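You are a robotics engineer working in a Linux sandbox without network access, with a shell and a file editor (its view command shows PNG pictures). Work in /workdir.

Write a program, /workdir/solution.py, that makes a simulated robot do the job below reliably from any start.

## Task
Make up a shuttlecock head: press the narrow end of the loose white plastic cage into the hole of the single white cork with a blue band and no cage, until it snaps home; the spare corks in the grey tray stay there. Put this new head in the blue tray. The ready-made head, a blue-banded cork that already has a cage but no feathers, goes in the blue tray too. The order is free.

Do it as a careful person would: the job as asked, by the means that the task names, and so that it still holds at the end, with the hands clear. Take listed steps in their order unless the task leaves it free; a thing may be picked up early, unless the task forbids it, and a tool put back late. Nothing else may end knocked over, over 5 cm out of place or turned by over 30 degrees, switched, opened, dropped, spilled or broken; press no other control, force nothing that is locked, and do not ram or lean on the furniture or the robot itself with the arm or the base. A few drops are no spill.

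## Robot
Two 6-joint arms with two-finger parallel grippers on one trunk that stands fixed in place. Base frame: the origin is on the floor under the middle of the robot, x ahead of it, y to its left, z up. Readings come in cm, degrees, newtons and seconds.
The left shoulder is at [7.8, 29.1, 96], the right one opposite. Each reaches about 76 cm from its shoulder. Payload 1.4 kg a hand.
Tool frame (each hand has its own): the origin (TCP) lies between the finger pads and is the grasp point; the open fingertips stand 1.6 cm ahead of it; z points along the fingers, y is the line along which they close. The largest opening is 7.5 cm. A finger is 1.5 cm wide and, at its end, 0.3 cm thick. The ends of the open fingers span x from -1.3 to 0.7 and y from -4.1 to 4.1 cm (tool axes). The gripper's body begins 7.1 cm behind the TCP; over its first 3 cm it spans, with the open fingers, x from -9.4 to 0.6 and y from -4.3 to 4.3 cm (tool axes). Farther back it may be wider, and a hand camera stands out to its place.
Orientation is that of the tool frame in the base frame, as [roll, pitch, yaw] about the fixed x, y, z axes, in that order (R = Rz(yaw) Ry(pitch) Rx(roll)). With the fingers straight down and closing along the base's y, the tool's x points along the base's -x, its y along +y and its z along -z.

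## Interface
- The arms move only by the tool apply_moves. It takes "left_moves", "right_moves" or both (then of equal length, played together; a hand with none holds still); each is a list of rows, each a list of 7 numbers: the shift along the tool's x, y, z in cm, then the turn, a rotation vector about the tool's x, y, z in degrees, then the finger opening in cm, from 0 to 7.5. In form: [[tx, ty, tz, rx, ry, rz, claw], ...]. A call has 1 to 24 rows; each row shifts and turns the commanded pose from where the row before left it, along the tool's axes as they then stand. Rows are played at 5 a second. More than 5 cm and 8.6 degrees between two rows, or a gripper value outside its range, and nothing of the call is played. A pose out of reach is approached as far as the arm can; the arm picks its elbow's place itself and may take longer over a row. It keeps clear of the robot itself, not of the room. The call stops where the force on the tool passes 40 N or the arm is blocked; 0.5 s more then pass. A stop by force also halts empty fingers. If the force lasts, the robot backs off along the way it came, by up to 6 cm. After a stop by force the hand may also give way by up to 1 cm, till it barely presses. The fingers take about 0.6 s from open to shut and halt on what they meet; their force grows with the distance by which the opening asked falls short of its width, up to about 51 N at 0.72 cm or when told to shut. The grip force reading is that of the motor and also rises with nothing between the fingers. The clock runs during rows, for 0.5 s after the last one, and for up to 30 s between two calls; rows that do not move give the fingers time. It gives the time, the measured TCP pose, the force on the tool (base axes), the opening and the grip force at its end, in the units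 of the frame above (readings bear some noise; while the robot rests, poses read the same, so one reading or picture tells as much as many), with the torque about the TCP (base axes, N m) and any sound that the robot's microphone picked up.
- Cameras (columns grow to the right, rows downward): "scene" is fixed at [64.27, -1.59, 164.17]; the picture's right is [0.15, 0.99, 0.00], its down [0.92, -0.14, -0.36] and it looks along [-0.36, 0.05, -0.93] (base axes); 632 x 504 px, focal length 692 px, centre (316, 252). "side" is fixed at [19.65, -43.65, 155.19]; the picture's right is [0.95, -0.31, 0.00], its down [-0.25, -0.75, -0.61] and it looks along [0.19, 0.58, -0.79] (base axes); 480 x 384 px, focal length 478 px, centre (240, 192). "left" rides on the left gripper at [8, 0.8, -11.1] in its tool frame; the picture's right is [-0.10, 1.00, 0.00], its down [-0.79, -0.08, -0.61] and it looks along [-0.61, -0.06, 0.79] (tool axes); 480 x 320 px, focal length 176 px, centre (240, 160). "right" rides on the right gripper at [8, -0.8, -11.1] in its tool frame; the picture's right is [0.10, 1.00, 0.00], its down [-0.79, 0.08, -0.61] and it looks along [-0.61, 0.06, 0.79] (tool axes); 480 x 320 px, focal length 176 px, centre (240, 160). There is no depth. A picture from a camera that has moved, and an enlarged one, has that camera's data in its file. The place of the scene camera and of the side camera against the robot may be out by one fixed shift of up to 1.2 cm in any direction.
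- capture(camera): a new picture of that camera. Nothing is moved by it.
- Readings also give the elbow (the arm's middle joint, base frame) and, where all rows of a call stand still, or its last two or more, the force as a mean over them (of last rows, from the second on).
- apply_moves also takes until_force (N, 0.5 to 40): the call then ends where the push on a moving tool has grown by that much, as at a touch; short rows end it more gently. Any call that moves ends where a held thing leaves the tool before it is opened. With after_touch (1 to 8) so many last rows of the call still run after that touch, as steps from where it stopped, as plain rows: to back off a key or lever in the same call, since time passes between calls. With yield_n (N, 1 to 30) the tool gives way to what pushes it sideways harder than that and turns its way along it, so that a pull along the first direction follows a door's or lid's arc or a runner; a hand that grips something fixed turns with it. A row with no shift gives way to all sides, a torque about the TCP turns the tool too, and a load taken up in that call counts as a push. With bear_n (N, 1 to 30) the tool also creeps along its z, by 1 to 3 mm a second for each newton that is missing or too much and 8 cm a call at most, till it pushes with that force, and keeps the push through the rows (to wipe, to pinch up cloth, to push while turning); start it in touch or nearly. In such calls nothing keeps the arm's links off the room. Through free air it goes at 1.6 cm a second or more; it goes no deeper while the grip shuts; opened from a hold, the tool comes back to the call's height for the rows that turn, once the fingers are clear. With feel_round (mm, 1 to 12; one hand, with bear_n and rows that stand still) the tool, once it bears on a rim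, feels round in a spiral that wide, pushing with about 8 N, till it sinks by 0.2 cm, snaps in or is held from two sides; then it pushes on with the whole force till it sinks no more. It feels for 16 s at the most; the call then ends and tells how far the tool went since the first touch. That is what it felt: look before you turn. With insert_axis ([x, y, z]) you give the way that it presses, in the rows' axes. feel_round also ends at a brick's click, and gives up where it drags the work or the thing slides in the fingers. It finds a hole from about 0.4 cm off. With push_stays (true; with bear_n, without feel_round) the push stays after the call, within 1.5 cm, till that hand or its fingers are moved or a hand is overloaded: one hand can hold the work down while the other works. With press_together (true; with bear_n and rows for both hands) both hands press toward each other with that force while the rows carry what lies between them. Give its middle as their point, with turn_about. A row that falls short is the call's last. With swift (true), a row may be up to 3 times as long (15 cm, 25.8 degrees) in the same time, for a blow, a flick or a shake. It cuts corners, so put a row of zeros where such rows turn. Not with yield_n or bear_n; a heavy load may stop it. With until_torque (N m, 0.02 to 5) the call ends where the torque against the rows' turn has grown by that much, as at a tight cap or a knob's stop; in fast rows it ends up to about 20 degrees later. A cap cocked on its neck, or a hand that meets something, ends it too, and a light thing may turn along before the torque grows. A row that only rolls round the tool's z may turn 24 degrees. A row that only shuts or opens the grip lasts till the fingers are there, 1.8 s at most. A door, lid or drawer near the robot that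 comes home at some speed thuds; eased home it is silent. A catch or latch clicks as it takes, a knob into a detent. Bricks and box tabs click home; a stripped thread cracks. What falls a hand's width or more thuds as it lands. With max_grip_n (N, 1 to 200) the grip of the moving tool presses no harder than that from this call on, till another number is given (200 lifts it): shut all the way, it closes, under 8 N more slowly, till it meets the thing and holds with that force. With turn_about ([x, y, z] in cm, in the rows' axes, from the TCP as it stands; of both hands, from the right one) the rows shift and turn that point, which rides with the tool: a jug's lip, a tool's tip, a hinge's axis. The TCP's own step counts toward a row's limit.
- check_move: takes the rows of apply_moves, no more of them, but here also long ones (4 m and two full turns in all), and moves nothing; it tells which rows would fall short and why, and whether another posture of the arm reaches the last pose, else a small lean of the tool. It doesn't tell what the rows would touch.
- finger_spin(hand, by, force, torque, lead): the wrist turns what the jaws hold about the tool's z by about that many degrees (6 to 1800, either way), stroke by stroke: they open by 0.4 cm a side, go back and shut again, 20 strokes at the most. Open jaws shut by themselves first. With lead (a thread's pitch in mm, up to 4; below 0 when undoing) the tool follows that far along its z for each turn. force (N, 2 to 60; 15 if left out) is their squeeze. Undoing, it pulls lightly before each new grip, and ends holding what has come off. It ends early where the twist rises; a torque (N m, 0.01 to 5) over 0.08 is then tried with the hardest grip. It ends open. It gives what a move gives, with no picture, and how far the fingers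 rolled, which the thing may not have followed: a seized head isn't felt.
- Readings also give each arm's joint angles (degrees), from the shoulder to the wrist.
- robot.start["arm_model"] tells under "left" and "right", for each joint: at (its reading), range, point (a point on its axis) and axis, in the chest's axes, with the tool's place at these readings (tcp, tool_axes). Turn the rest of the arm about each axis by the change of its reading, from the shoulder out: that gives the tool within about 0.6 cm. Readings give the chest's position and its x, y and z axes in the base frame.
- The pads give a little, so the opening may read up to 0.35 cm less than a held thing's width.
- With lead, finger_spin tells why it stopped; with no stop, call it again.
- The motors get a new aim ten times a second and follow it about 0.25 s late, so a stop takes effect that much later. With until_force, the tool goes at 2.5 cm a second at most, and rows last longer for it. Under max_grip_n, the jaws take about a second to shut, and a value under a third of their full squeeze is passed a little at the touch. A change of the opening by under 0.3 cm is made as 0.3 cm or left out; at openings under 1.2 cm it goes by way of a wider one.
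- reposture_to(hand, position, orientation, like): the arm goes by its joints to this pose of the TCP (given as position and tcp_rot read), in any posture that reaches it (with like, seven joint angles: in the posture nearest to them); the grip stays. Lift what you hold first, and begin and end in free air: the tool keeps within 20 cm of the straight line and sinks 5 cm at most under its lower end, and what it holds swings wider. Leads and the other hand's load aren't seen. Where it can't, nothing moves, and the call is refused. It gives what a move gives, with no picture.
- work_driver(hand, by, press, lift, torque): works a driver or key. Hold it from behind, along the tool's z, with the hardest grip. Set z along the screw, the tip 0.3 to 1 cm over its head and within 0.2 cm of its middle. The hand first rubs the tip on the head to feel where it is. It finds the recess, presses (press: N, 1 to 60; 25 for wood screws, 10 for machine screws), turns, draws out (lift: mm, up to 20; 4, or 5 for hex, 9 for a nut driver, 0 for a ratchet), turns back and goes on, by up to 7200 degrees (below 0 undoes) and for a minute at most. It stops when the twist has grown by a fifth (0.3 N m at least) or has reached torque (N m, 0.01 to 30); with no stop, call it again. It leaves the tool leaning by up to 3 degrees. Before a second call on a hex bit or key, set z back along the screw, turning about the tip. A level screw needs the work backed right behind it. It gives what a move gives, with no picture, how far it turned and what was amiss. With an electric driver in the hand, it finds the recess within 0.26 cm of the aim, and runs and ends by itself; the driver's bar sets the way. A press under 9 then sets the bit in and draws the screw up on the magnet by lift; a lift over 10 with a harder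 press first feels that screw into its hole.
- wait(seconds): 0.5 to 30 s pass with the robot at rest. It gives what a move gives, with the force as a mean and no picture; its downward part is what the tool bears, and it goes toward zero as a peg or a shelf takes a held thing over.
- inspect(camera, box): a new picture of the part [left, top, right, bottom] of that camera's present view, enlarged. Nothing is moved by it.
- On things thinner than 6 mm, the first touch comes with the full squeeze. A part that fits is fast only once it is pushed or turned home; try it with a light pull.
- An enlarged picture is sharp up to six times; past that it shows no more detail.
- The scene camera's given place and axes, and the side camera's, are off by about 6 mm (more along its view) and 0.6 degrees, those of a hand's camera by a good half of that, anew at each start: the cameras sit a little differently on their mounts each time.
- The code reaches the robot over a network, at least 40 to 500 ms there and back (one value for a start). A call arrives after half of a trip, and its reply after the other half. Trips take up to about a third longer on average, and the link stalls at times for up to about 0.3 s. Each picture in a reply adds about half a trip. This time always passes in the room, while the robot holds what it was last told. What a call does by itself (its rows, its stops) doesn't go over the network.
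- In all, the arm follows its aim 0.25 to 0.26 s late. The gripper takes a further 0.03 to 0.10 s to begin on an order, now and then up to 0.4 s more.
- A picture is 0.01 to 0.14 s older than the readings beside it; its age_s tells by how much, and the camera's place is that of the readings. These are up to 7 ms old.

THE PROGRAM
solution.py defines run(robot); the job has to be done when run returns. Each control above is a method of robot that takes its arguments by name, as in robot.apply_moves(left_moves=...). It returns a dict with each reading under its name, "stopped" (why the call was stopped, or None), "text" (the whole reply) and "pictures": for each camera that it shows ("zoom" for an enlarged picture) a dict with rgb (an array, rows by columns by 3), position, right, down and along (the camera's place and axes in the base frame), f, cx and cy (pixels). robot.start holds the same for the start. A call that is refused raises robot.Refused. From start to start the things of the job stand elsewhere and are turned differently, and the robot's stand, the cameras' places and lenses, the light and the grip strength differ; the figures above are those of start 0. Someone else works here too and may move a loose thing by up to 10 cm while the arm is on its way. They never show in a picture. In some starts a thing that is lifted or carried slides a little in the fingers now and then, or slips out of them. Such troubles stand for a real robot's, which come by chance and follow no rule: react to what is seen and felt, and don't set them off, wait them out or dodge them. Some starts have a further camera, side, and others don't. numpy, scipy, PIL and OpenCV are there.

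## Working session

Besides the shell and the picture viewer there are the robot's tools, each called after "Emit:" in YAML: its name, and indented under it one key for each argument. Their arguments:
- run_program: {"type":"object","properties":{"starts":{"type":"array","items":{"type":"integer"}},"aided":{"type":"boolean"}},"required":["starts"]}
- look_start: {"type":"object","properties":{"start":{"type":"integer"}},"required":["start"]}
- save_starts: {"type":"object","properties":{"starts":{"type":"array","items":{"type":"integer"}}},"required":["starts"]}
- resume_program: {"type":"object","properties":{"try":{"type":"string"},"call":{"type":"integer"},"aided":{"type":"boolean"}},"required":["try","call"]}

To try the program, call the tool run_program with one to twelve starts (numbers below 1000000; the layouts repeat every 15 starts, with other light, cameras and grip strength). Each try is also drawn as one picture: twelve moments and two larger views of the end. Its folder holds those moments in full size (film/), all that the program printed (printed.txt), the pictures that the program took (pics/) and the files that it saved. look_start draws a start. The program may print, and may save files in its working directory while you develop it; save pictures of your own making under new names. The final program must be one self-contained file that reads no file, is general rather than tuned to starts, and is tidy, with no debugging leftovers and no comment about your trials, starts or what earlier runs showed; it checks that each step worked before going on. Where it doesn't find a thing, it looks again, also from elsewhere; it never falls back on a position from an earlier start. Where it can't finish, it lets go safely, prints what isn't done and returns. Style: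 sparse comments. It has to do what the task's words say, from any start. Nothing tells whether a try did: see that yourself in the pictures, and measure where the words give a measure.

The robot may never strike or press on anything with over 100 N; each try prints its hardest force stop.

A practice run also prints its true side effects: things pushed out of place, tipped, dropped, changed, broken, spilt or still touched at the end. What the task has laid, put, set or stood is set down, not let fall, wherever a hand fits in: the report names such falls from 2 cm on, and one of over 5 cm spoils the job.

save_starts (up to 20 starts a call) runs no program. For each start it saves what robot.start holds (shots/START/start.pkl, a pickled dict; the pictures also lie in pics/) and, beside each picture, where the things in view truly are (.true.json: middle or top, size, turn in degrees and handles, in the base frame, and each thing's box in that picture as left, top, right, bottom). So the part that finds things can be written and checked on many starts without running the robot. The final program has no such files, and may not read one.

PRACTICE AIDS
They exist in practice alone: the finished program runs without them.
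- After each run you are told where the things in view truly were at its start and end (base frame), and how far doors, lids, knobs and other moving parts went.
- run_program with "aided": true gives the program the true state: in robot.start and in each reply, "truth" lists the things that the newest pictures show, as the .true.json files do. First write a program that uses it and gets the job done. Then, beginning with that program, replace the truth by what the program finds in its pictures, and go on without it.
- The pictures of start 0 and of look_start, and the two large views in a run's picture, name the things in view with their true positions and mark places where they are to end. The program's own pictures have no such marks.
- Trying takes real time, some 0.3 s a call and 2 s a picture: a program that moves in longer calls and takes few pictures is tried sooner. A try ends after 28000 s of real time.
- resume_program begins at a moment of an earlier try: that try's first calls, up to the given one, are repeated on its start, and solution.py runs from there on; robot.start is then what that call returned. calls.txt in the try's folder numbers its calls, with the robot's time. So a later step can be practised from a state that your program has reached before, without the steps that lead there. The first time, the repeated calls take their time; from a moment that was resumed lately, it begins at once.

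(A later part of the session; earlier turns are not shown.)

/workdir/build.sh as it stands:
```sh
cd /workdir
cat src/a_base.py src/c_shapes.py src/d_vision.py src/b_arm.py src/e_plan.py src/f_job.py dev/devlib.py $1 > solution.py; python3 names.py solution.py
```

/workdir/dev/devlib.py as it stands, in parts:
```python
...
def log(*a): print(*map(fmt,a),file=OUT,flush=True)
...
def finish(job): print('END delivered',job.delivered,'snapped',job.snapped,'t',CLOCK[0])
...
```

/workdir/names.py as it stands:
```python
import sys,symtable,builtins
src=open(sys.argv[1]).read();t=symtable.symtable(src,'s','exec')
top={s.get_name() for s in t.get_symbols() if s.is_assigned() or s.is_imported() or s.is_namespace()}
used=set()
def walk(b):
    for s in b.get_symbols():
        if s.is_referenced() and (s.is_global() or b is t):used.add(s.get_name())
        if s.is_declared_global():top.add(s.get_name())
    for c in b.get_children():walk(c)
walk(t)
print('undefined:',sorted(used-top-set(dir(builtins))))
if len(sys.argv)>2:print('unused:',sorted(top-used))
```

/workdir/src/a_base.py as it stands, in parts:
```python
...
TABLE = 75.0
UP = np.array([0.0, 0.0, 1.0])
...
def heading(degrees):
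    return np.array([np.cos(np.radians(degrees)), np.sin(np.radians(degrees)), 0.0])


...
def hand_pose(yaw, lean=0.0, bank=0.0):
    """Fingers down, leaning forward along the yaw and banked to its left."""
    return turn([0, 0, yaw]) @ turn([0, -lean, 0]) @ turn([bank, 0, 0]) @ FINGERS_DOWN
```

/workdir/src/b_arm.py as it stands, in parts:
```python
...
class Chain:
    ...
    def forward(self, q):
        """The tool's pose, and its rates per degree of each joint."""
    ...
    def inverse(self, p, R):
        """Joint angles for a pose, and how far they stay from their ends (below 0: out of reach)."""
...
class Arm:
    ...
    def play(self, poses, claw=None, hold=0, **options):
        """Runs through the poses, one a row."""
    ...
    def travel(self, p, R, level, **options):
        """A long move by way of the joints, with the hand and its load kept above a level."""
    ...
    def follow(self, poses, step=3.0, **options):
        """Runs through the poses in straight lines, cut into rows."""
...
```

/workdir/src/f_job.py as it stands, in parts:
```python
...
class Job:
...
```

```bash
cd /workdir && for s in 3 0; do echo == $s; sed -n '/closer <cork/,$p' runs/015_start$s/log.txt | sed -E 's/head \[[^;]*; //; s/stal \[(57.6|52.6), 1[38].7, 76.6\] y84 t81;? ?//' | grep -v '^    \[.*o3.7[0-9]  $' | cut -c1-170 | tail -n 62; done
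```

```text
== 3
  closer <cork [41.27  7.12 76.91] t2 y96 m0.98>
      truth: blue [41.6, 8.1, 76.1] y46 t0; stal [41.4, 7.4, 81.4] y-99 t1; 
  line gap 2.11 aside [ 0.33  0.64 -0.02] twist [ 0.44 -0.04  0.  ] m 0.93 0.97
      truth: blue [41.6, 8.1, 76.1] y46 t0; stal [41.8, 8.1, 80.9] y-99 t1; 
  line gap 1.62 aside [-0.15 -0.07  0.  ] twist [ 0.28  0.17 -0.01] m 0.92 0.94
      truth: blue [41.6, 8.1, 76.1] y46 t0; stal [42.0, 8.0, 80.6] y-99 t1; 
  line gap 1.30 aside [-0.28  0.01 -0.  ] twist [ 0.39  0.35 -0.01] m 0.91 0.94
      truth: blue [41.6, 8.1, 76.1] y46 t0; stal [41.8, 8.3, 79.9] y-99 t2; 
  line gap 0.64 aside [-0.09 -0.3   0.01] twist [-0.42 -0.03  0.  ] m 0.92 0.89
      truth: blue [41.6, 8.1, 76.1] y46 t0; stal [41.7, 8.2, 79.7] y-99 t2; 
  line gap 0.50 aside [-0.05 -0.23  0.01] twist [-0.46  0.11 -0.  ] m 0.91 0.88
      truth: blue [41.6, 8.1, 76.1] y46 t0; stal [41.6, 8.1, 79.6] y-99 t2; 
  line gap 0.36 aside [ 0.03 -0.07  0.  ] twist [-0.34 -0.02  0.  ] m 0.89 0.86
STATE touch depth 0.36 aside [ 0.06 -0.03  0.  ] False
      truth: blue [41.6, 8.1, 76.2] y46 t2; stal [41.7, 8.0, 78.9] y-100 t2; 
PAIR cage m0.94 held [-2.12  0.23] [ 0.04 -0.02 -0.08] rel [ 0.06 -0.02 -0.17] tilt 1 m0.76
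PRESS 5 0.00 gone [ 0.02  0.02 -0.03] rot [-0.02 -0.02  0.06] F [0.6, 0.5, 5.5] M [0.03, -0.01, 0.03] False
PAIR cage m0.93 held [-2.05  0.31] [ 0.05 -0.02 -0.09] rel [ 0.09 -0.03 -0.21] tilt 1 m0.76
PRESS 7 0.00 gone [-0.02  0.01 -0.05] rot [-0.07 -0.1   0.06] F [0.4, -0.1, 6.2] M [0.0, -0.05, -0.01] False
PRESS 9 0.00 gone [-0.02 -0.   -0.11] rot [-0.07 -0.1   0.06] F [1.4, -0.5, 7.5] M [0.09, 0.02, -0.03] False
PAIR cage m0.93 held [-1.95  0.16] [ 0.05 -0.02 -0.08] rel [ 0.08 -0.03 -0.19] tilt 1 m0.76
PRESS 11 0.00 gone [-0.02  0.01 -0.15] rot [-0.07 -0.1   0.06] F [3.8, -2.0, 11.1] M [0.08, -0.01, 0.02] False
PRESS 13 0.00 gone [-0.02  0.05 -0.2 ] rot [-0.01 -0.02  0.16] F [-4.7, 2.6, 12.3] M [0.04, 0.02, -0.04] False
PAIR cage m0.93 held [-2.    0.19] [ 0.05 -0.02 -0.09] rel [ 0.08 -0.03 -0.2 ] tilt 1 m0.76
PRESS 15 0.00 gone [-0.03 -0.   -0.23] rot [-0.04  0.12  0.06] F [-0.1, 0.4, 14.0] M [0.06, 0.02, -0.01] False
PRESS 17 0.00 gone [-0.04  0.09 -0.32] rot [0.07 0.28 0.16] F [-3.3, 1.3, 15.6] M [0.11, -0.08, 0.02] False
      truth: blue [41.6, 8.1, 76.1] y46 t1; stal [41.7, 8.0, 78.9] y-99 t2; 
PAIR cage m0.93 held [-1.57  0.05] [ 0.05 -0.02 -0.08] rel [ 0.07 -0.03 -0.14] tilt 0 m0.75
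PRESS 19 0.00 gone [-0.09  0.11 -0.38] rot [0.16 0.23 0.16] F [-2.7, 1.7, 18.1] M [0.05, 0.0, 0.01] False
    [68.1] l p[41.    7.52 80.34] lag[ 1.38 -0.74  5.2 ] Fz19.3 o3.74  ['heard: snap']
PRESS 21 0.00 gone [-0.31  0.13 -0.55] rot [ 0.33  0.47 -0.14] F [2.2, -0.7, 19.3] M [0.04, 0.09, -0.03] True
      truth: blue [41.6, 8.1, 76.1] y49 t1; stal [41.5, 8.1, 78.8] y-96 t1; 
PAIR cage m0.86 held [2.68 0.46] [ 0.03 -0.02 -0.16] rel [ 0.01  0.02 -0.08] tilt 3 m0.81
PAIR cage m0.84 held [2.67 0.4 ] [ 0.04 -0.03 -0.16] rel [ 0.01  0.02 -0.07] tilt 2 m0.80
PRESS 9 0.00 gone [-0.18  0.16 -0.39] rot [ 0.5   0.72 -0.04] F [-1.4, 1.5, 9.6] M [0.07, 0.04, 0.03] True
PRESS 9 1 gone [-0.18  0.06 -0.34] rot [ 0.38  0.55 -0.04] F [5.2, -2.9, 9.1] M [0.15, 0.15, -0.03] True
      truth: blue [41.6, 8.1, 76.1] y49 t0; stal [41.6, 8.1, 78.8] y-96 t1; 
PAIR cage m0.92 held [2.07 0.69] [ 0.03 -0.02 -0.17] rel [ 0.02  0.02 -0.02] tilt 1 m0.76
PRESS 9 0.00 gone [-0.24  0.09 -0.35] rot [ 0.47  0.5  -0.04] F [-1.3, 1.5, 7.2] M [0.11, 0.04, -0.05] True
PRESS 9 -1 gone [-0.24  0.14 -0.34] rot [ 0.52  0.58 -0.04] F [3.2, -1.8, 9.1] M [0.01, -0.01, -0.01] True
      truth: blue [41.6, 8.1, 76.1] y49 t1; stal [41.6, 8.1, 78.8] y-96 t1; 
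PAIR cage m0.92 held [2.11 0.63] [ 0.04 -0.02 -0.18] rel [ 0.02  0.02 -0.03] tilt 1 m0.75
PRESS 9 0.00 gone [-0.25  0.1  -0.34] rot [ 0.38  0.55 -0.04] F [3.4, -2.3, 9.4] M [0.05, 0.06, -0.02] True
PRESS 9 2 gone [-0.08  0.03 -0.33] rot [ 0.18  0.09 -0.04] F [1.0, -0.5, 8.8] M [0.15, 0.16, 0.01] True
      truth: blue [41.6, 8.0, 76.1] y49 t0; stal [41.6, 8.0, 78.8] y-96 t0; 
PAIR cage m0.92 held [1.28 0.75] [ 0.03 -0.02 -0.18] rel [ 0.02  0.02 -0.02] tilt 2 m0.76
PRESS 9 0.00 gone [-0.13  0.01 -0.34] rot [0.24 0.17 0.06] F [1.2, -0.1, 9.0] M [0.03, 0.0, -0.03] True
PRESS 9 -2 gone [-0.28  0.14 -0.36] rot [0.47 0.5  0.06] F [-0.9, 0.7, 7.4] M [0.0, -0.08, 0.01] True
      truth: blue [41.6, 8.0, 76.2] y49 t0; stal [41.6, 8.0, 78.8] y-96 t1; 
PAIR cage m0.92 held [1.28 0.83] [ 0.03 -0.02 -0.18] rel [ 0.02  0.03 -0.01] tilt 1 m0.76
PRESS 9 0.00 gone [-0.17  0.1  -0.36] rot [0.49 0.36 0.07] F [2.9, -2.3, 8.7] M [0.04, 0.04, -0.01] True
PRESS 9 3 gone [ 0.31 -0.2  -0.33] rot [-0.2  -0.99  0.18] F [-5.3, 2.1, 7.1] M [0.09, 0.24, -0.03] True
      truth: blue [41.7, 7.9, 76.2] y50 t5; stal [41.9, 7.8, 78.8] y-95 t4; 
PAIR cage m0.92 held [-5.27  1.38] [ 0.05 -0.02 -0.25] rel [ 0.1  -0.02 -0.11] tilt 1 m0.79
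PRESS 9 0.00 gone [ 0.41 -0.37 -0.37] rot [-0.45 -1.18  0.08] F [-1.0, 1.2, 8.6] M [0.05, 0.0, -0.04] True
PRESS 0 0.00 gone [ 0.47 -0.3  -0.18] rot [-0.51 -1.26  0.28] F [-0.4, 0.6, -0.3] M [0.0, -0.01, 0.02] True
== 0
  closer <cork [52.82  9.04 76.93] t0 y-122 m0.99>
    [42.8] l p[52.65  9.22 82.98] lag[0.1  0.3  0.11] Fz0.9 o3.83  
      truth: blue [52.7, 9.5, 76.1] y122 t0; stal [52.9, 9.7, 81.1] y-99 t2; 
  line gap 1.82 aside [-0.2 -0.2 -0. ] twist [-0.48  0.14 -0.  ] m 0.95 0.96
    [44.6] l p[52.18  9.07 81.64] lag[-0.18  0.32 -0.72] Fz-1.5 o3.83  
      truth: blue [52.7, 9.5, 76.1] y122 t0; stal [52.4, 9.4, 79.7] y-99 t3; 
  line gap 0.38 aside [0.39 0.09 0.  ] twist [ 0.04 -1.14 -0.  ] m 0.92 0.86
    [46.4] l p[52.58  8.87 82.1 ] lag[-0.06  0.04 -0.23] Fz-0.4 o3.83  
      truth: blue [52.7, 9.5, 76.1] y122 t0; stal [52.8, 9.2, 80.1] y-99 t2; 
  line gap 0.79 aside [-0.02  0.25  0.  ] twist [ 0.13 -0.35 -0.  ] m 0.93 0.94
    [48.1] l p[52.71  8.96 82.43] lag[ 0.07 -0.06  0.34] Fz-1.1 o3.83  
      truth: blue [52.7, 9.5, 76.1] y122 t0; stal [52.9, 9.2, 80.5] y-99 t1; 
  line gap 1.18 aside [-0.12  0.3   0.  ] twist [ 0.22 -0.11  0.  ] m 0.94 0.95
    [50.2] l p[52.23  9.09 81.4 ] lag[-0.36 -0.15 -0.19] Fz-0.6 o3.83  
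      truth: blue [52.7, 9.5, 76.2] y122 t0; stal [52.5, 9.3, 79.7] y-99 t2; 
  line gap 0.41 aside [0.3  0.24 0.  ] twist [ 0.35 -0.94 -0.  ] m 0.94 0.90
    [51.9] l p[52.69  9.19 82.05] lag[-0.12 -0.25  0.52] Fz0.2 o3.83  
      truth: blue [52.7, 9.5, 76.1] y122 t0; stal [52.8, 9.3, 80.1] y-99 t1; 
  line gap 0.81 aside [-0.11  0.16  0.  ] twist [ 0.4  -0.26  0.  ] m 0.92 0.94
    [53.7] l p[52.53  9.45 81.34] lag[-0.22 -0.11  0.06] Fz1.2 o3.83  
      truth: blue [52.7, 9.5, 76.1] y122 t0; stal [52.7, 9.6, 79.3] y-99 t2; 
  line gap 0.01 aside [ 0.02 -0.1  -0.  ] twist [ 0.17 -0.59 -0.  ] m 0.88 0.84
    [55.5] l p[52.64  9.4  81.73] lag[-0.11 -0.08  0.11] Fz-0.5 o3.83  
      truth: blue [52.7, 9.5, 76.1] y122 t0; stal [52.8, 9.6, 79.8] y-99 t2; 
  line gap 0.54 aside [-0.05 -0.06 -0.  ] twist [ 0.33 -0.53 -0.  ] m 0.92 0.92
    [57.4] l p[52.67  9.36 81.72] lag[-0.08 -0.12  0.3 ] Fz0.0 o3.83  
    [58.4] l p[52.72  9.44 81.51] lag[-0.03 -0.08  0.29] Fz0.9 o3.83  
    [59.4] l p[52.7   9.44 81.39] lag[-0.03 -0.08  0.37] Fz1.8 o3.83  
    [60.4] l p[52.7   9.39 81.35] lag[-0.01 -0.13  0.53] Fz0.4 o3.83  
    [61.5] l p[52.9   9.39 81.23] lag[ 0.2  -0.16  0.61] Fz2.6 o3.83  
    [62.5] l p[52.89  9.38 81.2 ] lag[ 0.3  -0.18  0.78] Fz1.3 o3.8  
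    [63.5] l p[52.89  9.42 81.16] lag[ 0.4  -0.17  0.94] Fz1.2 o3.8  
    [64.6] l p[53.07  9.37 81.15] lag[ 0.68 -0.22  1.13] Fz3.5 o3.8  
STATE touch depth 0.08 aside [ 0.51 -0.    0.  ] False
      truth: blue [52.9, 9.5, 76.2] y121 t14; stal [53.3, 9.6, 79.2] y-99 t0; 
PAIR cage m0.93 held [-7.9  -0.12] [-0.14 -0.03 -0.03] rel [ 0.18 -0.08 -0.22] tilt 7 m0.02
    [66.9] l p[53.03  9.48 80.99] lag[ 0.62 -0.2   1.76] Fz6.6 o3.8  
PRESS 5 0.00 gone [-0.06  0.11 -0.12] rot [0.22 0.01 0.05] F [7.5, -4.6, 6.6] M [0.01, 0.08, 0.04] False
      truth: blue [52.9, 9.6, 76.2] y122 t15; stal [53.2, 9.7, 79.2] y-99 t1; 
PAIR cage m0.92 held [-8.65  0.09] [-0.13 -0.03 -0.07] rel [-0.09  0.02 -0.3 ] tilt 14 m0.84
    [69.0] l p[52.98  9.46 80.93] lag[ 0.87 -0.45  2.55] Fz6.1 o3.8  
PRESS 7 0.00 gone [-0.11  0.09 -0.18] rot [0.48 0.12 0.08] F [-9.1, 3.9, 6.1] M [-0.05, 0.01, 0.0] False
    [70.2] l p[52.99  9.55 80.88] lag[ 1.31 -0.59  3.31] Fz9.8 o3.8  
PRESS 9 0.00 gone [-0.1   0.18 -0.23] rot [ 0.31 -0.03  0.16] F [5.8, -2.7, 9.8] M [0.02, 0.07, 0.01] False
      truth: blue [52.9, 9.5, 76.2] y121 t15; stal [53.2, 9.8, 79.2] y-99 t1; 
PAIR cage m0.93 held [-8.67  0.13] [-0.12 -0.03 -0.07] rel [-0.09 -0.02 -0.32] tilt 15 m0.84
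    [72.2] l p[52.94  9.52 80.8 ] lag[ 1.47 -0.68  4.06] Fz8.9 o3.8  
PRESS 11 0.00 gone [-0.15  0.15 -0.31] rot [ 0.31 -0.03  0.06] F [-9.6, 4.2, 8.9] M [0.01, 0.01, 0.04] False
    [73.4] l p[53.07  9.52 80.76] lag[ 1.85 -0.78  4.87] Fz13.5 o3.8  
PRESS 13 0.00 gone [-0.02  0.15 -0.35] rot [ 0.27 -0.12  0.16] F [1.6, -1.3, 13.5] M [-0.02, 0.09, 0.02] False
      truth: blue [52.9, 9.5, 76.2] y119 t16; stal [53.2, 9.7, 79.1] y-99 t2; 
PAIR cage m0.93 held [-9.63  0.12] [-0.12 -0.03 -0.09] rel [-0.08 -0.03 -0.34] tilt 15 m0.84
    [75.4] l p[53.01  9.51 80.7 ] lag[ 2.39 -1.07  5.55] Fz13.8 o3.8  
PRESS 15 0.00 gone [-0.08  0.14 -0.41] rot [ 0.31 -0.03  0.06] F [-0.4, 0.7, 13.8] M [-0.03, 0.07, 0.0] False
    [76.7] l p[53.11  9.47 80.56] lag[ 2.94 -1.3   6.17] Fz15.7 o3.8  
PRESS 17 0.00 gone [ 0.02  0.1  -0.55] rot [ 0.29 -0.34  0.08] F [-6.8, 2.8, 15.7] M [-0.1, 0.0, -0.01] False
      truth: blue [52.9, 9.6, 76.2] y116 t20; stal [53.4, 9.8, 79.1] y-99 t3; 
PAIR cage m0.93 held [-11.14   0.13] [-0.12 -0.03 -0.11] rel [-0.09 -0.02 -0.28] tilt 19 m0.86
    [79.1] l p[53.43  9.47 80.38] lag[ 3.96 -1.64  6.83] Fz17.8 o3.8  
PRESS 19 0.00 gone [ 0.34  0.1  -0.73] rot [ 0.02 -0.99  0.28] F [3.2, -0.7, 17.8] M [-0.03, 0.12, 0.02] False
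    [80.9] l p[54.3   9.13 76.94] lag[ 5.03 -2.08  4.37] Fz-0.4 o3.76 stopped in row 3 (left hand): the force on the tool passed its limit at 79 N (the readings are from 
```

```bash
cd /workdir && cat > dev/e11.py <<'EOF'

def run(robot):
    job = Job(robot)
    arm = job.arms[0]
    R = hand_pose(-24, 12)
    p = np.array([52.0, 9.5, 84])
    arm.travel(p + 2 * UP, R, TABLE + 5)
    arm.follow([(p, R)], 0.8)
    def q(): return arm.chain.inverse(arm.p, arm.R)[0]
    qc = arm.chain.inverse(arm.aim, arm.aim_R)[0]
    q0, c0 = q(), qc.copy()
    def step(j, d, n, pre=None):
        for _ in range(n):
            qc[j] += d
            poses = []
            if pre is not None:
                for s in pre: poses.append(arm.chain.forward(qc + s)[:2])
            arm.play(poses + [arm.chain.forward(qc)[:2]])
            log('EXP', j, 'cmd', qc - c0, 'q', q() - q0, 'lag', q() - qc)
    step(1, 0, 4)
    step(1, .15, 10)
    step(3, .15, 6); step(3, -.15, 8)
    step(4, .15, 6); step(4, -.15, 6)
    step(2, .2, 8); step(2, -.2, 10)
    step(0, .1, 6)
    A = np.array([.5, 1.2, 1.2, .8, .6, .8])
    step(1, -.15, 5, [A, -A * .8, A * .6, -A * .4, A * .2])
    step(2, .15, 5, [A, -A * .8, A * .6, -A * .4, A * .2])
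    finish(job)
EOF
bash build.sh dev/e11.py
```

```text
undefined: []
```

Emit:
run_program:
  starts: [0]

```text
start 0: the program ran to its end; ended at 91 s after 76 calls; force stops 0; side effects: none; picture: runs/016_start0/film.png
truly, at the start (base frame, cm): blue-banded cork middle [52.7, 9.5, 76.1], turned 122.0 degrees; heads tray middle [37.2, -15.8, 76.7], turned 20.0 degrees; head cork middle [57.3, 16.1, 76.3], turned 84.0 degrees; stalk frame middle [45.0, 20.0, 77.0], turned -90.0 degrees; stalk frame middle [57.6, 18.7, 76.6], turned 84.0 degrees; clear tape roll middle [57.7, -0.2, 75.7], turned -90.0 degrees; feather middle [61.9, -17.0, 75.2], turned -98.0 degrees; feather middle [46.7, 48.0, 76.1], turned -140.0 degrees; feather middle [47.7, 48.1, 76.2], turned -145.0 degrees; feather middle [46.0, 48.3, 75.2], turned -170.0 degrees; bare cork middle [64.4, 4.5, 76.3], turned -90.0 degrees; feather middle [63.5, -16.7, 75.3], turned -85.0 degrees; black-banded cork middle [65.4, 10.1, 76.2], turned -31.0 degrees
truly, at the end (base frame, cm): blue-banded cork middle [52.7, 9.5, 76.1], turned 122.0 degrees; heads tray middle [37.2, -15.8, 76.7], turned 20.0 degrees; head cork middle [57.3, 16.1, 76.3], turned 84.0 degrees; stalk frame middle [57.6, 18.7, 76.6], turned 84.0 degrees; clear tape roll middle [57.7, -0.2, 75.7], turned -90.0 degrees; stalk frame middle [45.0, 20.0, 77.0], turned -90.0 degrees; bare cork middle [64.4, 4.5, 76.3], turned -90.0 degrees; black-banded cork middle [65.4, 10.1, 76.2], turned -31.0 degrees; white feather middle [79.1, 3.1, 78.6], turned -100.0 degrees; white feather middle [79.6, 3.1, 79.0], turned -100.0 degrees; white feather middle [79.5, 2.2, 75.5], turned -100.0 degrees; white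 feather middle [80.4, 2.9, 79.0], turned -100.0 degrees; feather middle [61.9, -17.0, 75.2], turned -98.0 degrees; feather middle [63.5, -16.7, 75.3], turned -85.0 degrees; marked shuttlecock middle [81.3, 6.2, 76.3], turned -100.0 degrees; white feather middle [80.3, 2.0, 75.4], turned -100.0 degrees
END delivered 0 snapped False t 91.1
```

```bash
cd /workdir && grep EXP runs/016_start0/log.txt | sed 's/EXP //; s/  */ /g' | cut -c1-150
```

```text
1 cmd [0. 0. 0. 0. 0. 0.] q [-0.01 0.12 -0.17 0.16 -0. -0.01] lag [ 0.26 -0.38 -0.35 0.52 -0.06 0.64]
1 cmd [0. 0. 0. 0. 0. 0.] q [-0.01 0.12 -0.17 0.16 -0. -0.01] lag [ 0.26 -0.38 -0.35 0.52 -0.06 0.64]
1 cmd [0. 0. 0. 0. 0. 0.] q [-0.01 0.12 -0.17 0.16 -0. -0.01] lag [ 0.26 -0.38 -0.35 0.52 -0.06 0.64]
1 cmd [0. 0. 0. 0. 0. 0.] q [-0.01 0.12 -0.17 0.16 -0. -0.01] lag [ 0.26 -0.38 -0.35 0.52 -0.06 0.64]
1 cmd [0. 0.15 0. 0. 0. 0. ] q [-0.01 0.16 -0.09 0.02 -0. -0.01] lag [ 0.25 -0.48 -0.26 0.39 -0.06 0.64]
1 cmd [0. 0.3 0. 0. 0. 0. ] q [-0.02 0.22 0.77 -0.49 -0.03 -0.11] lag [ 0.24 -0.57 0.6 -0.13 -0.09 0.53]
1 cmd [0. 0.45 0. 0. 0. 0. ] q [-0.04 0.18 1.17 -0.95 -0.01 -0.04] lag [ 0.22 -0.76 0.99 -0.59 -0.07 0.6 ]
1 cmd [0. 0.6 0. 0. 0. 0. ] q [-0.05 0.28 1. -0.58 -0.04 -0.15] lag [ 0.21 -0.81 0.83 -0.22 -0.1 0.5 ]
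1 cmd [0. 0.75 0. 0. 0. 0. ] q [-0.06 0.31 0.92 -0.53 -0.02 -0.06] lag [ 0.2 -0.93 0.75 -0.17 -0.08 0.59]
1 cmd [0. 0.9 0. 0. 0. 0. ] q [ 0.01 0.35 1.05 -0.8 -0.03 -0.09] lag [ 0.27 -1.04 0.88 -0.44 -0.09 0.55]
1 cmd [0. 1.05 0. 0. 0. 0. ] q [-0.02 0.36 1.03 -0.89 -0.03 -0.11] lag [ 0.24 -1.18 0.86 -0.53 -0.09 0.53]
1 cmd [0. 1.2 0. 0. 0. 0. ] q [-0.01 0.93 0.5 -0.24 -0.02 -0.01] lag [ 0.25 -0.76 0.33 0.13 -0.08 0.64]
1 cmd [0. 1.35 0. 0. 0. 0. ] q [-0.03 0.92 0.52 -0.43 -0.02 -0.03] lag [ 0.23 -0.93 0.34 -0.07 -0.08 0.62]
1 cmd [0. 1.5 0. 0. 0. 0. ] q [-0.02 0.9 0.7 -0.61 -0.04 -0.12] lag [ 0.24 -1.09 0.53 -0.24 -0.09 0.53]
3 cmd [0. 1.5 0. 0.15 0. 0. ] q [-0.02 0.9 0.7 -0.61 -0.04 -0.12] lag [ 0.24 -1.09 0.53 -0.39 -0.09 0.53]
3 cmd [0. 1.5 0. 0.3 0. 0. ] q [-0.03 1.58 -0.16 0.18 -0.04 -0.12] lag [ 0.23 -0.41 -0.33 0.24 -0.1 0.52]
3 cmd [0. 1.5 0. 0.45 0. 0. ] q [-0.03 1.58 -0.14 0.16 -0.04 -0.12] lag [ 0.23 -0.41 -0.31 0.07 -0.1 0.52]
3 cmd [0. 1.5 0. 0.6 0. 0. ] q [-0. 1.53 0.68 -0.12 -0.04 -0.1 ] lag [ 0.26 -0.46 0.51 -0.35 -0.1 0.55]
3 cmd [0. 1.5 0. 0.75 0. 0. ] q [-0.04 1.54 0.92 -0.16 -0.05 -0.13] lag [ 0.22 -0.45 0.75 -0.55 -0.11 0.51]
3 cmd [0. 1.5 0. 0.9 0. 0. ] q [-0.12 1.68 0.32 0.7 -0.12 -0.51] lag [ 0.14 -0.32 0.15 0.16 -0.18 0.14]
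3 cmd [0. 1.5 0. 0.75 0. 0. ] q [-0.11 1.69 0.28 0.73 -0.12 -0.5 ] lag [ 0.15 -0.31 0.11 0.35 -0.17 0.15]
3 cmd [0. 1.5 0. 0.6 0. 0. ] q [-0.14 1.8 0.77 -0.17 -0.12 -0.52] lag [ 0.12 -0.2 0.6 -0.41 -0.18 0.12]
3 cmd [0. 1.5 0. 0.45 0. 0. ] q [-0.13 1.68 0.95 -0.33 -0.12 -0.52] lag [ 0.13 -0.31 0.78 -0.41 -0.18 0.13]
3 cmd [0. 1.5 0. 0.3 0. 0. ] q [-0.11 1.78 0.58 -0.16 -0.11 -0.5 ] lag [ 0.15 -0.22 0.41 -0.1 -0.17 0.15]
3 cmd [0. 1.5 0. 0.15 0. 0. ] q [-0.1 1.79 0.54 -0.13 -0.11 -0.49] lag [ 0.16 -0.21 0.37 0.09 -0.17 0.16]
3 cmd [0. 1.5 0. 0. 0. 0. ] q [-0.14 1.65 0.93 -0.88 -0.12 -0.52] lag [ 0.13 -0.34 0.76 -0.52 -0.18 0.12]
3 cmd [ 0. 1.5 0. -0.15 0. 0. ] q [-0.13 1.78 0.7 -0.67 -0.12 -0.52] lag [ 0.13 -0.22 0.52 -0.16 -0.18 0.13]
3 cmd [ 0. 1.5 0. -0.3 0. 0. ] q [-0.11 1.81 0.29 -0.5 -0.11 -0.5 ] lag [ 0.15 -0.18 0.12 0.16 -0.17 0.15]
4 cmd [ 0. 1.5 0. -0.3 0.15 0. ] q [-0.11 1.65 0.6 -0.75 -0.11 -0.5 ] lag [ 0.15 -0.34 0.43 -0.08 -0.32 0.15]
4 cmd [ 0. 1.5 0. -0.3 0.3 0. ] q [-0.12 1.66 0.59 -0.76 0.09 -0.51] lag [ 0.14 -0.33 0.42 -0.09 -0.27 0.14]
4 cmd [ 0. 1.5 0. -0.3 0.45 0. ] q [-0.12 1.67 0.61 -0.78 0.09 -0.51] lag [ 0.14 -0.33 0.44 -0.11 -0.42 0.14]
4 cmd [ 0. 1.5 0. -0.3 0.6 0. ] q [-0.14 1.64 0.67 -0.8 0.08 -0.53] lag [ 0.12 -0.36 0.5 -0.14 -0.58 0.12]
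4 cmd [ 0. 1.5 0. -0.3 0.75 0. ] q [-0.13 1.64 0.66 -0.8 0.18 -0.52] lag [ 0.13 -0.35 0.49 -0.14 -0.63 0.13]
4 cmd [ 0. 1.5 0. -0.3 0.9 0. ] q [-0.13 1.64 0.66 -0.8 0.18 -0.52] lag [ 0.13 -0.35 0.49 -0.14 -0.78 0.13]
4 cmd [ 0. 1.5 0. -0.3 0.75 0. ] q [-0.13 1.64 0.66 -0.8 0.18 -0.52] lag [ 0.13 -0.35 0.49 -0.14 -0.63 0.13]
4 cmd [ 0. 1.5 0. -0.3 0.6 0. ] q [-0.11 1.71 0.46 -0.67 0.19 -0.49] lag [ 0.15 -0.28 0.29 -0. -0.47 0.15]
4 cmd [ 0. 1.5 0. -0.3 0.45 0. ] q [-0.11 1.71 0.46 -0.67 0.19 -0.49] lag [ 0.15 -0.28 0.29 -0. -0.32 0.15]
4 cmd [ 0. 1.5 0. -0.3 0.3 0. ] q [-0.09 1.74 0.38 -0.62 0.19 -0.47] lag [ 0.17 -0.26 0.21 0.04 -0.17 0.17]
4 cmd [ 0. 1.5 0. -0.3 0.15 0. ] q [-0.08 1.68 0.52 -0.8 0.09 -0.47] lag [ 0.18 -0.32 0.35 -0.14 -0.12 0.18]
4 cmd [ 0. 1.5 0. -0.3 0. 0. ] q [-0.07 1.74 0.38 -0.72 0.08 -0.55] lag [ 0.2 -0.26 0.21 -0.06 0.02 0.09]
2 cmd [ 0. 1.5 0.2 -0.3 0. 0. ] q [-0.08 1.8 0.98 -0.97 0.07 -0.57] lag [ 0.18 -0.2 0.61 -0.31 0.01 0.08]
2 cmd [ 0. 1.5 0.4 -0.3 0. 0. ] q [-0.1 1.74 1.13 -1.07 0.07 -0.59] lag [ 0.16 -0.26 0.56 -0.41 0.01 0.06]
2 cmd [ 0. 1.5 0.6 -0.3 0. 0. ] q [-0.01 1.69 1.75 -1.14 0.09 -0.5 ] lag [ 0.25 -0.3 0.98 -0.48 0.03 0.15]
2 cmd [ 0. 1.5 0.8 -0.3 0. 0. ] q [-0.15 1.71 1.84 -1.14 0.08 -0.54] lag [ 0.11 -0.29 0.87 -0.48 0.02 0.11]
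2 cmd [ 0. 1.5 1. -0.3 0. 0. ] q [-0.12 1.72 1.82 -1.13 0.08 -0.5 ] lag [ 0.15 -0.28 0.65 -0.47 0.02 0.14]
2 cmd [ 0. 1.5 1.2 -0.3 0. 0. ] q [-0.06 1.8 2.07 -0.87 0.08 -0.55] lag [ 0.2 -0.19 0.7 -0.21 0.02 0.1 ]
2 cmd [ 0. 1.5 1.4 -0.3 0. 0. ] q [-0.14 1.81 1.78 -0.79 0.08 -0.53] lag [ 0.12 -0.18 0.21 -0.12 0.02 0.12]
2 cmd [ 0. 1.5 1.6 -0.3 0. 0. ] q [-0.12 1.9 2.29 -0.78 0.08 -0.5 ] lag [ 0.14 -0.1 0.52 -0.12 0.02 0.14]
2 cmd [ 0. 1.5 1.4 -0.3 0. 0. ] q [-0.18 1.73 1.55 -0.58 0.07 -0.57] lag [ 0.08 -0.27 -0.02 0.09 0.01 0.08]
2 cmd [ 0. 1.5 1.2 -0.3 0. 0. ] q [-0.14 1.87 1.34 -0.41 0.08 -0.53] lag [ 0.12 -0.12 -0.03 0.25 0.02 0.12]
2 cmd [ 0. 1.5 1. -0.3 0. 0. ] q [-0.13 1.78 1.17 -0.75 0.08 -0.52] lag [ 0.13 -0.22 0. -0.09 0.02 0.13]
2 cmd [ 0. 1.5 0.8 -0.3 0. 0. ] q [-0.14 1.69 1.15 -0.54 0.08 -0.52] lag [ 0.12 -0.3 0.18 0.12 0.02 0.12]
2 cmd [ 0. 1.5 0.6 -0.3 0. 0. ] q [-0.12 1.75 1. -0.45 0.08 -0.51] lag [ 0.14 -0.24 0.23 0.22 0.02 0.14]
2 cmd [ 0. 1.5 0.4 -0.3 0. 0. ] q [-0.09 1.77 0.91 -0.78 0.07 -0.57] lag [ 0.18 -0.22 0.34 -0.12 0.01 0.07]
2 cmd [ 0. 1.5 0.2 -0.3 0. 0. ] q [-0.16 1.82 0.47 -0.49 0.08 -0.55] lag [ 0.1 -0.17 0.1 0.17 0.02 0.1 ]
2 cmd [ 0. 1.5 0. -0.3 0. 0. ] q [-0.14 1.82 0.1 -0.31 0.08 -0.52] lag [ 0.13 -0.18 -0.07 0.35 0.02 0.12]
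2 cmd [ 0. 1.5 -0.2 -0.3 0. 0. ] q [-0.13 1.78 -0.03 -0.65 0.08 -0.52] lag [ 0.13 -0.22 -0. 0.02 0.03 0.13]
2 cmd [ 0. 1.5 -0.4 -0.3 0. 0. ] q [-0.07 1.84 -0.35 -0.49 0.08 -0.56] lag [ 0.19 -0.16 -0.12 0.18 0.02 0.08]
0 cmd [ 0.1 1.5 -0.4 -0.3 0. 0. ] q [-0.15 1.94 -0.47 -0.37 0.08 -0.54] lag [ 0.01 -0.06 -0.24 0.3 0.02 0.11]
0 cmd [ 0.2 1.5 -0.4 -0.3 0. 0. ] q [ 0.04 1.89 -0.4 -0.39 0.08 -0.55] lag [ 0.1 -0.11 -0.17 0.28 0.02 0.1 ]
0 cmd [ 0.3 1.5 -0.4 -0.3 0. 0. ] q [ 0.1 1.89 -0.45 -0.34 0.07 -0.58] lag [ 0.06 -0.1 -0.22 0.33 0.01 0.06]
0 cmd [ 0.4 1.5 -0.4 -0.3 0. 0. ] q [ 0.08 1.96 -0.1 -0.56 0.09 -0.51] lag [-0.06 -0.04 0.13 0.11 0.03 0.14]
0 cmd [ 0.5 1.5 -0.4 -0.3 0. 0. ] q [ 0.08 1.96 -0.08 -0.58 0.09 -0.51] lag [-0.16 -0.04 0.15 0.09 0.03 0.14]
0 cmd [ 0.6 1.5 -0.4 -0.3 0. 0. ] q [ 0.12 1.97 -0.1 -0.57 0.09 -0.47] lag [-0.22 -0.02 0.13 0.1 0.03 0.18]
1 cmd [ 0.6 1.35 -0.4 -0.3 0. 0. ] q [ 0.2 1.78 -0.15 -0.93 -0.05 -0.68] lag [-0.14 -0.06 0.08 -0.27 -0.11 -0.04]
1 cmd [ 0.6 1.2 -0.4 -0.3 0. 0. ] q [ 0.55 1.54 -0.23 -0.51 0.1 -0.44] lag [ 0.21 -0.16 0. 0.16 0.04 0.21]
1 cmd [ 0.6 1.05 -0.4 -0.3 0. 0. ] q [ 0.38 1.63 0.3 -0.93 0.15 -0.7 ] lag [ 0.04 0.09 0.53 -0.26 0.09 -0.06]
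1 cmd [ 0.6 0.9 -0.4 -0.3 0. 0. ] q [ 0.32 1.48 0.41 -1.09 0.14 -0.76] lag [-0.02 0.08 0.64 -0.42 0.08 -0.12]
1 cmd [ 0.6 0.75 -0.4 -0.3 0. 0. ] q [ 0.38 1.34 -0.15 -0.78 0.15 -0.7 ] lag [ 0.05 0.09 0.08 -0.12 0.09 -0.05]
2 cmd [ 0.6 0.75 -0.25 -0.3 0. 0. ] q [ 0.41 1.71 -0.05 -0.76 0.05 -0.67] lag [ 0.07 0.46 0.03 -0.09 -0.01 -0.03]
2 cmd [ 0.6 0.75 -0.1 -0.3 0. 0. ] q [ 0.42 1.37 -0.29 -0.38 0.18 -0.57] lag [ 0.08 0.12 -0.36 0.29 0.12 0.08]
2 cmd [ 0.6 0.75 0.05 -0.3 0. 0. ] q [ 0.48 1.14 0.32 -0.56 0.09 -0.51] lag [ 0.14 -0.1 0.1 0.1 0.03 0.13]
2 cmd [ 0.6 0.75 0.2 -0.3 0. 0. ] q [ 0.41 1.06 0.56 -0.82 -0.05 -0.67] lag [ 0.07 -0.18 0.19 -0.16 -0.11 -0.03]
2 cmd [ 0.6 0.75 0.35 -0.3 0. 0. ] q [ 0.42 1.4 0.98 -1.18 -0.04 -0.66] lag [ 0.08 0.16 0.46 -0.52 -0.1 -0.02]
```

```bash
cd /workdir && ls runs/016_start0; sed -n 1,12p runs/016_start0/calls.txt | cut -c1-400; python3 -c "
import pickle
s=pickle.load(open('shots/0/start.pkl','rb'))
import json;print(json.dumps(s['arm_model']['left']))"
```

```text
calls.txt
film
film.png
log.txt
pics
printed.txt
solution.py
1 3.5 s apply_moves
2 4.9 s apply_moves
3 5.9 s apply_moves
4 6.9 s apply_moves
5 7.9 s apply_moves
6 8.9 s apply_moves
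7 9.9 s apply_moves
8 10.9 s apply_moves
9 12.0 s apply_moves
10 13.0 s apply_moves
11 14.1 s apply_moves
12 15.1 s apply_moves
{"at": [26.76, 8.63, 0.0, 86.92, 84.2, 89.54, 26.6], "range": [[-148.0, 173.0], [-88.0, 118.0], [0.0, 0.0], [2.0, 175.0], [-88.0, 88.0], [2.0, 178.0], [-118.0, 118.0]], "point": [[6.0, 30.0, -4.09], [7.78, 29.1, 0.0], [7.78, 29.1, 0.0], [11.32, 27.31, 26.1], [33.61, 16.07, 29.7], [37.17, 14.28, 22.32], [33.64, 16.03, 18.77]], "axis": [[0.0, 0.0, -1.0], [0.4502, 0.8929, 0.0], [0.0, 0.0, 0.0], [0.4502, 0.8929, 0.0], [0.4502, 0.8929, 0.0], [0.8929, -0.4502, 0.0043], [-0.0002, 0.0091, 1.0]], "slides": [false, false, false, false, false, false, false], "tcp": [29.25, 15.92, 5.67], "tool_axes": [[-1.0, 0.0028, -0.0003], [0.0028, 1.0, -0.0091], [0.0002, -0.0091, -1.0]]}
```

```bash
cd /workdir && cat > dev/e11.py <<'EOF'

def run(robot):
    job = Job(robot)
    arm = job.arms[0]
    for reach in (50, 42, 34):
        R = hand_pose(-30, 12)
        p = arm.chain.shoulder + reach * heading(-30) + 84 * UP
        arm.travel(p + 2 * UP, R, TABLE + 5)
        arm.follow([(p, R)], 0.8)
        def q(): return np.delete(np.array(arm.reply['left_joint angles']), 2)
        qc = arm.chain.inverse(arm.aim, arm.aim_R)[0]
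        q0, c0, p0 = q(), qc.copy(), arm.p
        log('EXP reach', reach, q0)
        def step(j, d, n, rows=1):
            for _ in range(n):
                poses = []
                for _ in range(rows):
                    qc[j] += d / rows
                    poses.append(arm.chain.forward(qc)[:2])
                arm.play(poses)
                log('EXP', j, 'cmd', (qc - c0)[1:4], 'q', (q() - q0)[1:4], 'p', arm.p - p0, 'lag', arm.p - arm.aim)
        step(1, .15, 8)
        step(3, .15, 5)
        step(3, -.15, 5, 4)
    finish(job)
EOF
bash build.sh dev/e11.py
```

```text
undefined: []
```

Emit:
run_program:
  starts: [0]
  aided: true

```text
start 0: the program ran to its end; ended at 76 s after 60 calls; force stops 0; side effects: none; picture: runs/017_start0/film.png
truly, at the start (base frame, cm): blue-banded cork middle [52.7, 9.5, 76.1], turned 122.0 degrees; heads tray middle [37.2, -15.8, 76.7], turned 20.0 degrees; head cork middle [57.3, 16.1, 76.3], turned 84.0 degrees; stalk frame middle [45.0, 20.0, 77.0], turned -90.0 degrees; stalk frame middle [57.6, 18.7, 76.6], turned 84.0 degrees; clear tape roll middle [57.7, -0.2, 75.7], turned -90.0 degrees; feather middle [61.9, -17.0, 75.2], turned -98.0 degrees; feather middle [46.7, 48.0, 76.1], turned -140.0 degrees; feather middle [47.7, 48.1, 76.2], turned -145.0 degrees; feather middle [46.0, 48.3, 75.2], turned -170.0 degrees; bare cork middle [64.4, 4.5, 76.3], turned -90.0 degrees; feather middle [63.5, -16.7, 75.3], turned -85.0 degrees; black-banded cork middle [65.4, 10.1, 76.2], turned -31.0 degrees
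truly, at the end (base frame, cm): blue-banded cork middle [52.7, 9.5, 76.1], turned 122.0 degrees; heads tray middle [37.2, -15.8, 76.7], turned 20.0 degrees; head cork middle [57.3, 16.1, 76.3], turned 84.0 degrees; stalk frame middle [45.0, 20.0, 77.0], turned -90.0 degrees; stalk frame middle [57.6, 18.7, 76.6], turned 84.0 degrees; clear tape roll middle [57.7, -0.2, 75.7], turned -90.0 degrees; black-banded cork middle [65.4, 10.1, 76.2], turned -31.0 degrees; bare cork middle [64.4, 4.5, 76.3], turned -90.0 degrees; feather middle [46.7, 48.0, 76.1], turned -140.0 degrees; feather middle [47.7, 48.1, 76.2], turned -145.0 degrees; feather middle [46.0, 48.3, 75.2], turned -170.0 degrees; feather middle [46.2, 50.0, 75.2], turned -172.0 degrees; feather middle [50.0, 48.8, 75.9], turned 173.0 degrees; feather middle [47.7, 49.9, 76.0], turned 165.0 degrees; feather middle [44.1, 52.5, 76.1], turned -122.0 degrees; feather middle [46.9, 51.4, 76.8], turned 175.0 degrees
END delivered 0 snapped False t 75.9
```

```bash
cd /workdir && grep EXP runs/017_start0/log.txt | sed 's/EXP //; s/  */ /g' | cut -c1-150
```

```text
reach 50 [29.9 56.2 51.4 59.8 90. 0.5]
1 cmd [0.15 0. 0. ] q [ 0. 0.7 -0.4] p [-0.13 0.12 -0.36] lag [-0.03 0.13 0.38]
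1 cmd [0.3 0. 0. ] q [0.5 0.1 0. ] p [-0.14 0.12 -0.47] lag [-0.01 0.11 0.39]
1 cmd [0.45 0. 0. ] q [0.5 0.1 0. ] p [-0.14 0.12 -0.46] lag [0.02 0.09 0.53]
1 cmd [0.6 0. 0. ] q [ 0.5 0.3 -0.4] p [-0.09 0.07 -0.55] lag [0.09 0.03 0.56]
1 cmd [0.75 0. 0. ] q [ 1.2 -0.1 0.2] p [-0.25 0.18 -0.96] lag [-0.04 0.12 0.28]
1 cmd [0.9 0. 0. ] q [ 1.1 -0.1 0.2] p [-0.24 0.18 -0.95] lag [0. 0.1 0.41]
1 cmd [1.05 0. 0. ] q [ 1.2 -0.1 0. ] p [-0.14 0.17 -1.01] lag [0.13 0.08 0.48]
1 cmd [1.2 0. 0. ] q [ 1.2 0.2 -0.3] p [-0.23 0.15 -1.17] lag [0.07 0.04 0.44]
3 cmd [1.2 0. 0.15] q [ 1.2 0.7 -0.5] p [-0.35 0.21 -1.36] lag [0. 0.07 0.25]
3 cmd [1.2 0. 0.3] q [1.4 0.2 0.2] p [-0.41 0.26 -1.28] lag [0. 0.09 0.33]
3 cmd [1.2 0. 0.45] q [1.4 0.2 0.2] p [-0.4 0.25 -1.25] lag [0.07 0.04 0.36]
3 cmd [1.2 0. 0.6] q [1.4 0.6 0.1] p [-0.56 0.31 -1.45] lag [-0.04 0.07 0.16]
3 cmd [1.2 0. 0.75] q [1.4 0.6 0.4] p [-0.64 0.4 -1.47] lag [-0.06 0.13 0.14]
3 cmd [1.2 0. 0.6] q [ 1.8 -0.6 0.7] p [-0.39 0.22 -1.29] lag [ 0.13 -0.02 0.32]
3 cmd [1.2 0. 0.45] q [ 2. -0.5 0.3] p [-0.25 0.17 -1.43] lag [ 0.22 -0.04 0.18]
3 cmd [1.2 0. 0.3] q [ 2. -0.5 0.3] p [-0.27 0.16 -1.45] lag [ 0.14 -0.01 0.16]
3 cmd [1.2 0. 0.15] q [ 2. -0.5 0.3] p [-0.26 0.16 -1.44] lag [0.09 0.02 0.17]
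3 cmd [ 1.2 0. -0. ] q [ 2. -0.6 0.1] p [-0.13 0.14 -1.39] lag [0.17 0.03 0.22]
reach 42 [30. 36.1 87.5 44.1 89.9 0.1]
1 cmd [0.15 0. 0. ] q [ 0. 0.1 -0.1] p [ 0.03 0.05 -0.02] lag [ 0.13 -0.02 0.45]
1 cmd [0.3 0. 0. ] q [ 0.1 0.2 -0.2] p [ 0. 0.06 -0.18] lag [ 0.13 -0.03 0.4 ]
1 cmd [0.45 0. 0. ] q [ 0.2 0.2 -0.3] p [-0.01 0.05 -0.2 ] lag [ 0.14 -0.06 0.48]
1 cmd [0.6 0. 0. ] q [ 0.3 0.2 -0.4] p [ 0.01 0.02 -0.26] lag [ 0.19 -0.1 0.53]
1 cmd [0.75 0. 0. ] q [ 0.7 0.2 -0.1] p [-0.17 0.15 -0.59] lag [0.04 0.01 0.3 ]
1 cmd [0.9 0. 0. ] q [ 0.8 0.2 -0.1] p [-0.18 0.16 -0.63] lag [0.06 0. 0.37]
1 cmd [1.05 0. 0. ] q [ 0.8 0.2 -0.2] p [-0.17 0.18 -0.69] lag [0.1 0.01 0.41]
1 cmd [1.2 0. 0. ] q [ 0.9 0.2 -0.2] p [-0.17 0.18 -0.71] lag [ 0.13 -0.01 0.5 ]
3 cmd [1.2 0. 0.15] q [ 1. 0.2 -0.3] p [-0.16 0.14 -0.76] lag [ 0.19 -0.08 0.45]
3 cmd [1.2 0. 0.3] q [ 1.2 0.2 -0.1] p [-0.23 0.26 -0.88] lag [0.18 0.01 0.33]
3 cmd [1.2 0. 0.45] q [1.3 0.2 0.1] p [-0.36 0.25 -0.96] lag [ 0.1 -0.03 0.25]
3 cmd [1.2 0. 0.6] q [1.3 0.1 0.1] p [-0.36 0.25 -0.96] lag [ 0.16 -0.07 0.25]
3 cmd [1.2 0. 0.75] q [1.3 0.3 0.1] p [-0.39 0.29 -1.01] lag [ 0.18 -0.06 0.2 ]
3 cmd [1.2 0. 0.6] q [1.3 0.3 0.1] p [-0.37 0.28 -1. ] lag [ 0.15 -0.04 0.21]
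3 cmd [1.2 0. 0.45] q [1.3 0.3 0.1] p [-0.38 0.25 -1. ] lag [ 0.08 -0.03 0.21]
3 cmd [1.2 0. 0.3] q [1.3 0.3 0. ] p [-0.37 0.25 -0.99] lag [ 0.04 -0. 0.22]
3 cmd [1.2 0. 0.15] q [1.3 0.3 0. ] p [-0.35 0.29 -1. ] lag [0. 0.07 0.21]
3 cmd [ 1.2 0. -0. ] q [1.3 0.1 0. ] p [-0.24 0.2 -0.92] lag [0.06 0.01 0.29]
reach 34 [ 29.9 20. 111.7 35.6 90. 0.1]
1 cmd [0.15 0. 0. ] q [ 0.1 0.2 -0.2] p [-0.09 -0.01 -0.13] lag [ 0.22 -0.15 0.54]
1 cmd [0.3 0. 0. ] q [ 0.1 0.4 -0.5] p [-0.13 0.01 -0.23] lag [ 0.2 -0.15 0.53]
1 cmd [0.45 0. 0. ] q [ 0.8 0.4 -0.2] p [-0.34 0.13 -0.59] lag [ 0.02 -0.05 0.25]
1 cmd [0.6 0. 0. ] q [ 0.8 0.4 -0.2] p [-0.35 0.14 -0.62] lag [ 0.04 -0.05 0.3 ]
1 cmd [0.75 0. 0. ] q [ 0.8 0.4 -0.3] p [-0.32 0.14 -0.62] lag [ 0.1 -0.07 0.39]
1 cmd [0.9 0. 0. ] q [ 0.9 0.4 -0.4] p [-0.3 0.11 -0.69] lag [ 0.15 -0.11 0.4 ]
1 cmd [1.05 0. 0. ] q [ 1.2 0.4 -0.4] p [-0.37 0.12 -0.87] lag [ 0.1 -0.12 0.3 ]
1 cmd [1.2 0. 0. ] q [ 1.2 0.4 -0.4] p [-0.35 0.16 -0.88] lag [ 0.15 -0.1 0.38]
3 cmd [1.2 0. 0.15] q [ 1.3 0.4 -0.3] p [-0.38 0.2 -0.94] lag [ 0.18 -0.09 0.32]
3 cmd [1.2 0. 0.3] q [ 1.3 0.4 -0.4] p [-0.41 0.15 -0.95] lag [ 0.2 -0.17 0.31]
3 cmd [1.2 0. 0.45] q [1.6 0.3 0. ] p [-0.52 0.29 -1.03] lag [ 0.15 -0.06 0.23]
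3 cmd [1.2 0. 0.6] q [1.6 0.4 0.1] p [-0.56 0.32 -1.07] lag [ 0.16 -0.07 0.19]
3 cmd [1.2 0. 0.75] q [1.6 0.4 0.1] p [-0.57 0.3 -1.07] lag [ 0.21 -0.12 0.19]
3 cmd [1.2 0. 0.6] q [1.6 0.4 0.1] p [-0.57 0.31 -1.07] lag [ 0.15 -0.08 0.19]
3 cmd [1.2 0. 0.45] q [1.6 0.4 0.1] p [-0.56 0.32 -1.07] lag [ 0.11 -0.03 0.19]
3 cmd [1.2 0. 0.3] q [1.6 0.4 0.1] p [-0.58 0.28 -1.07] lag [ 0.03 -0.04 0.19]
3 cmd [1.2 0. 0.15] q [1.8 0.3 0.1] p [-0.56 0.28 -1.15] lag [-0. -0.01 0.11]
3 cmd [ 1.2 0. -0. ] q [ 1.8 0.3 -0.3] p [-0.42 0.21 -1.15] lag [ 0.08 -0.05 0.11]
```

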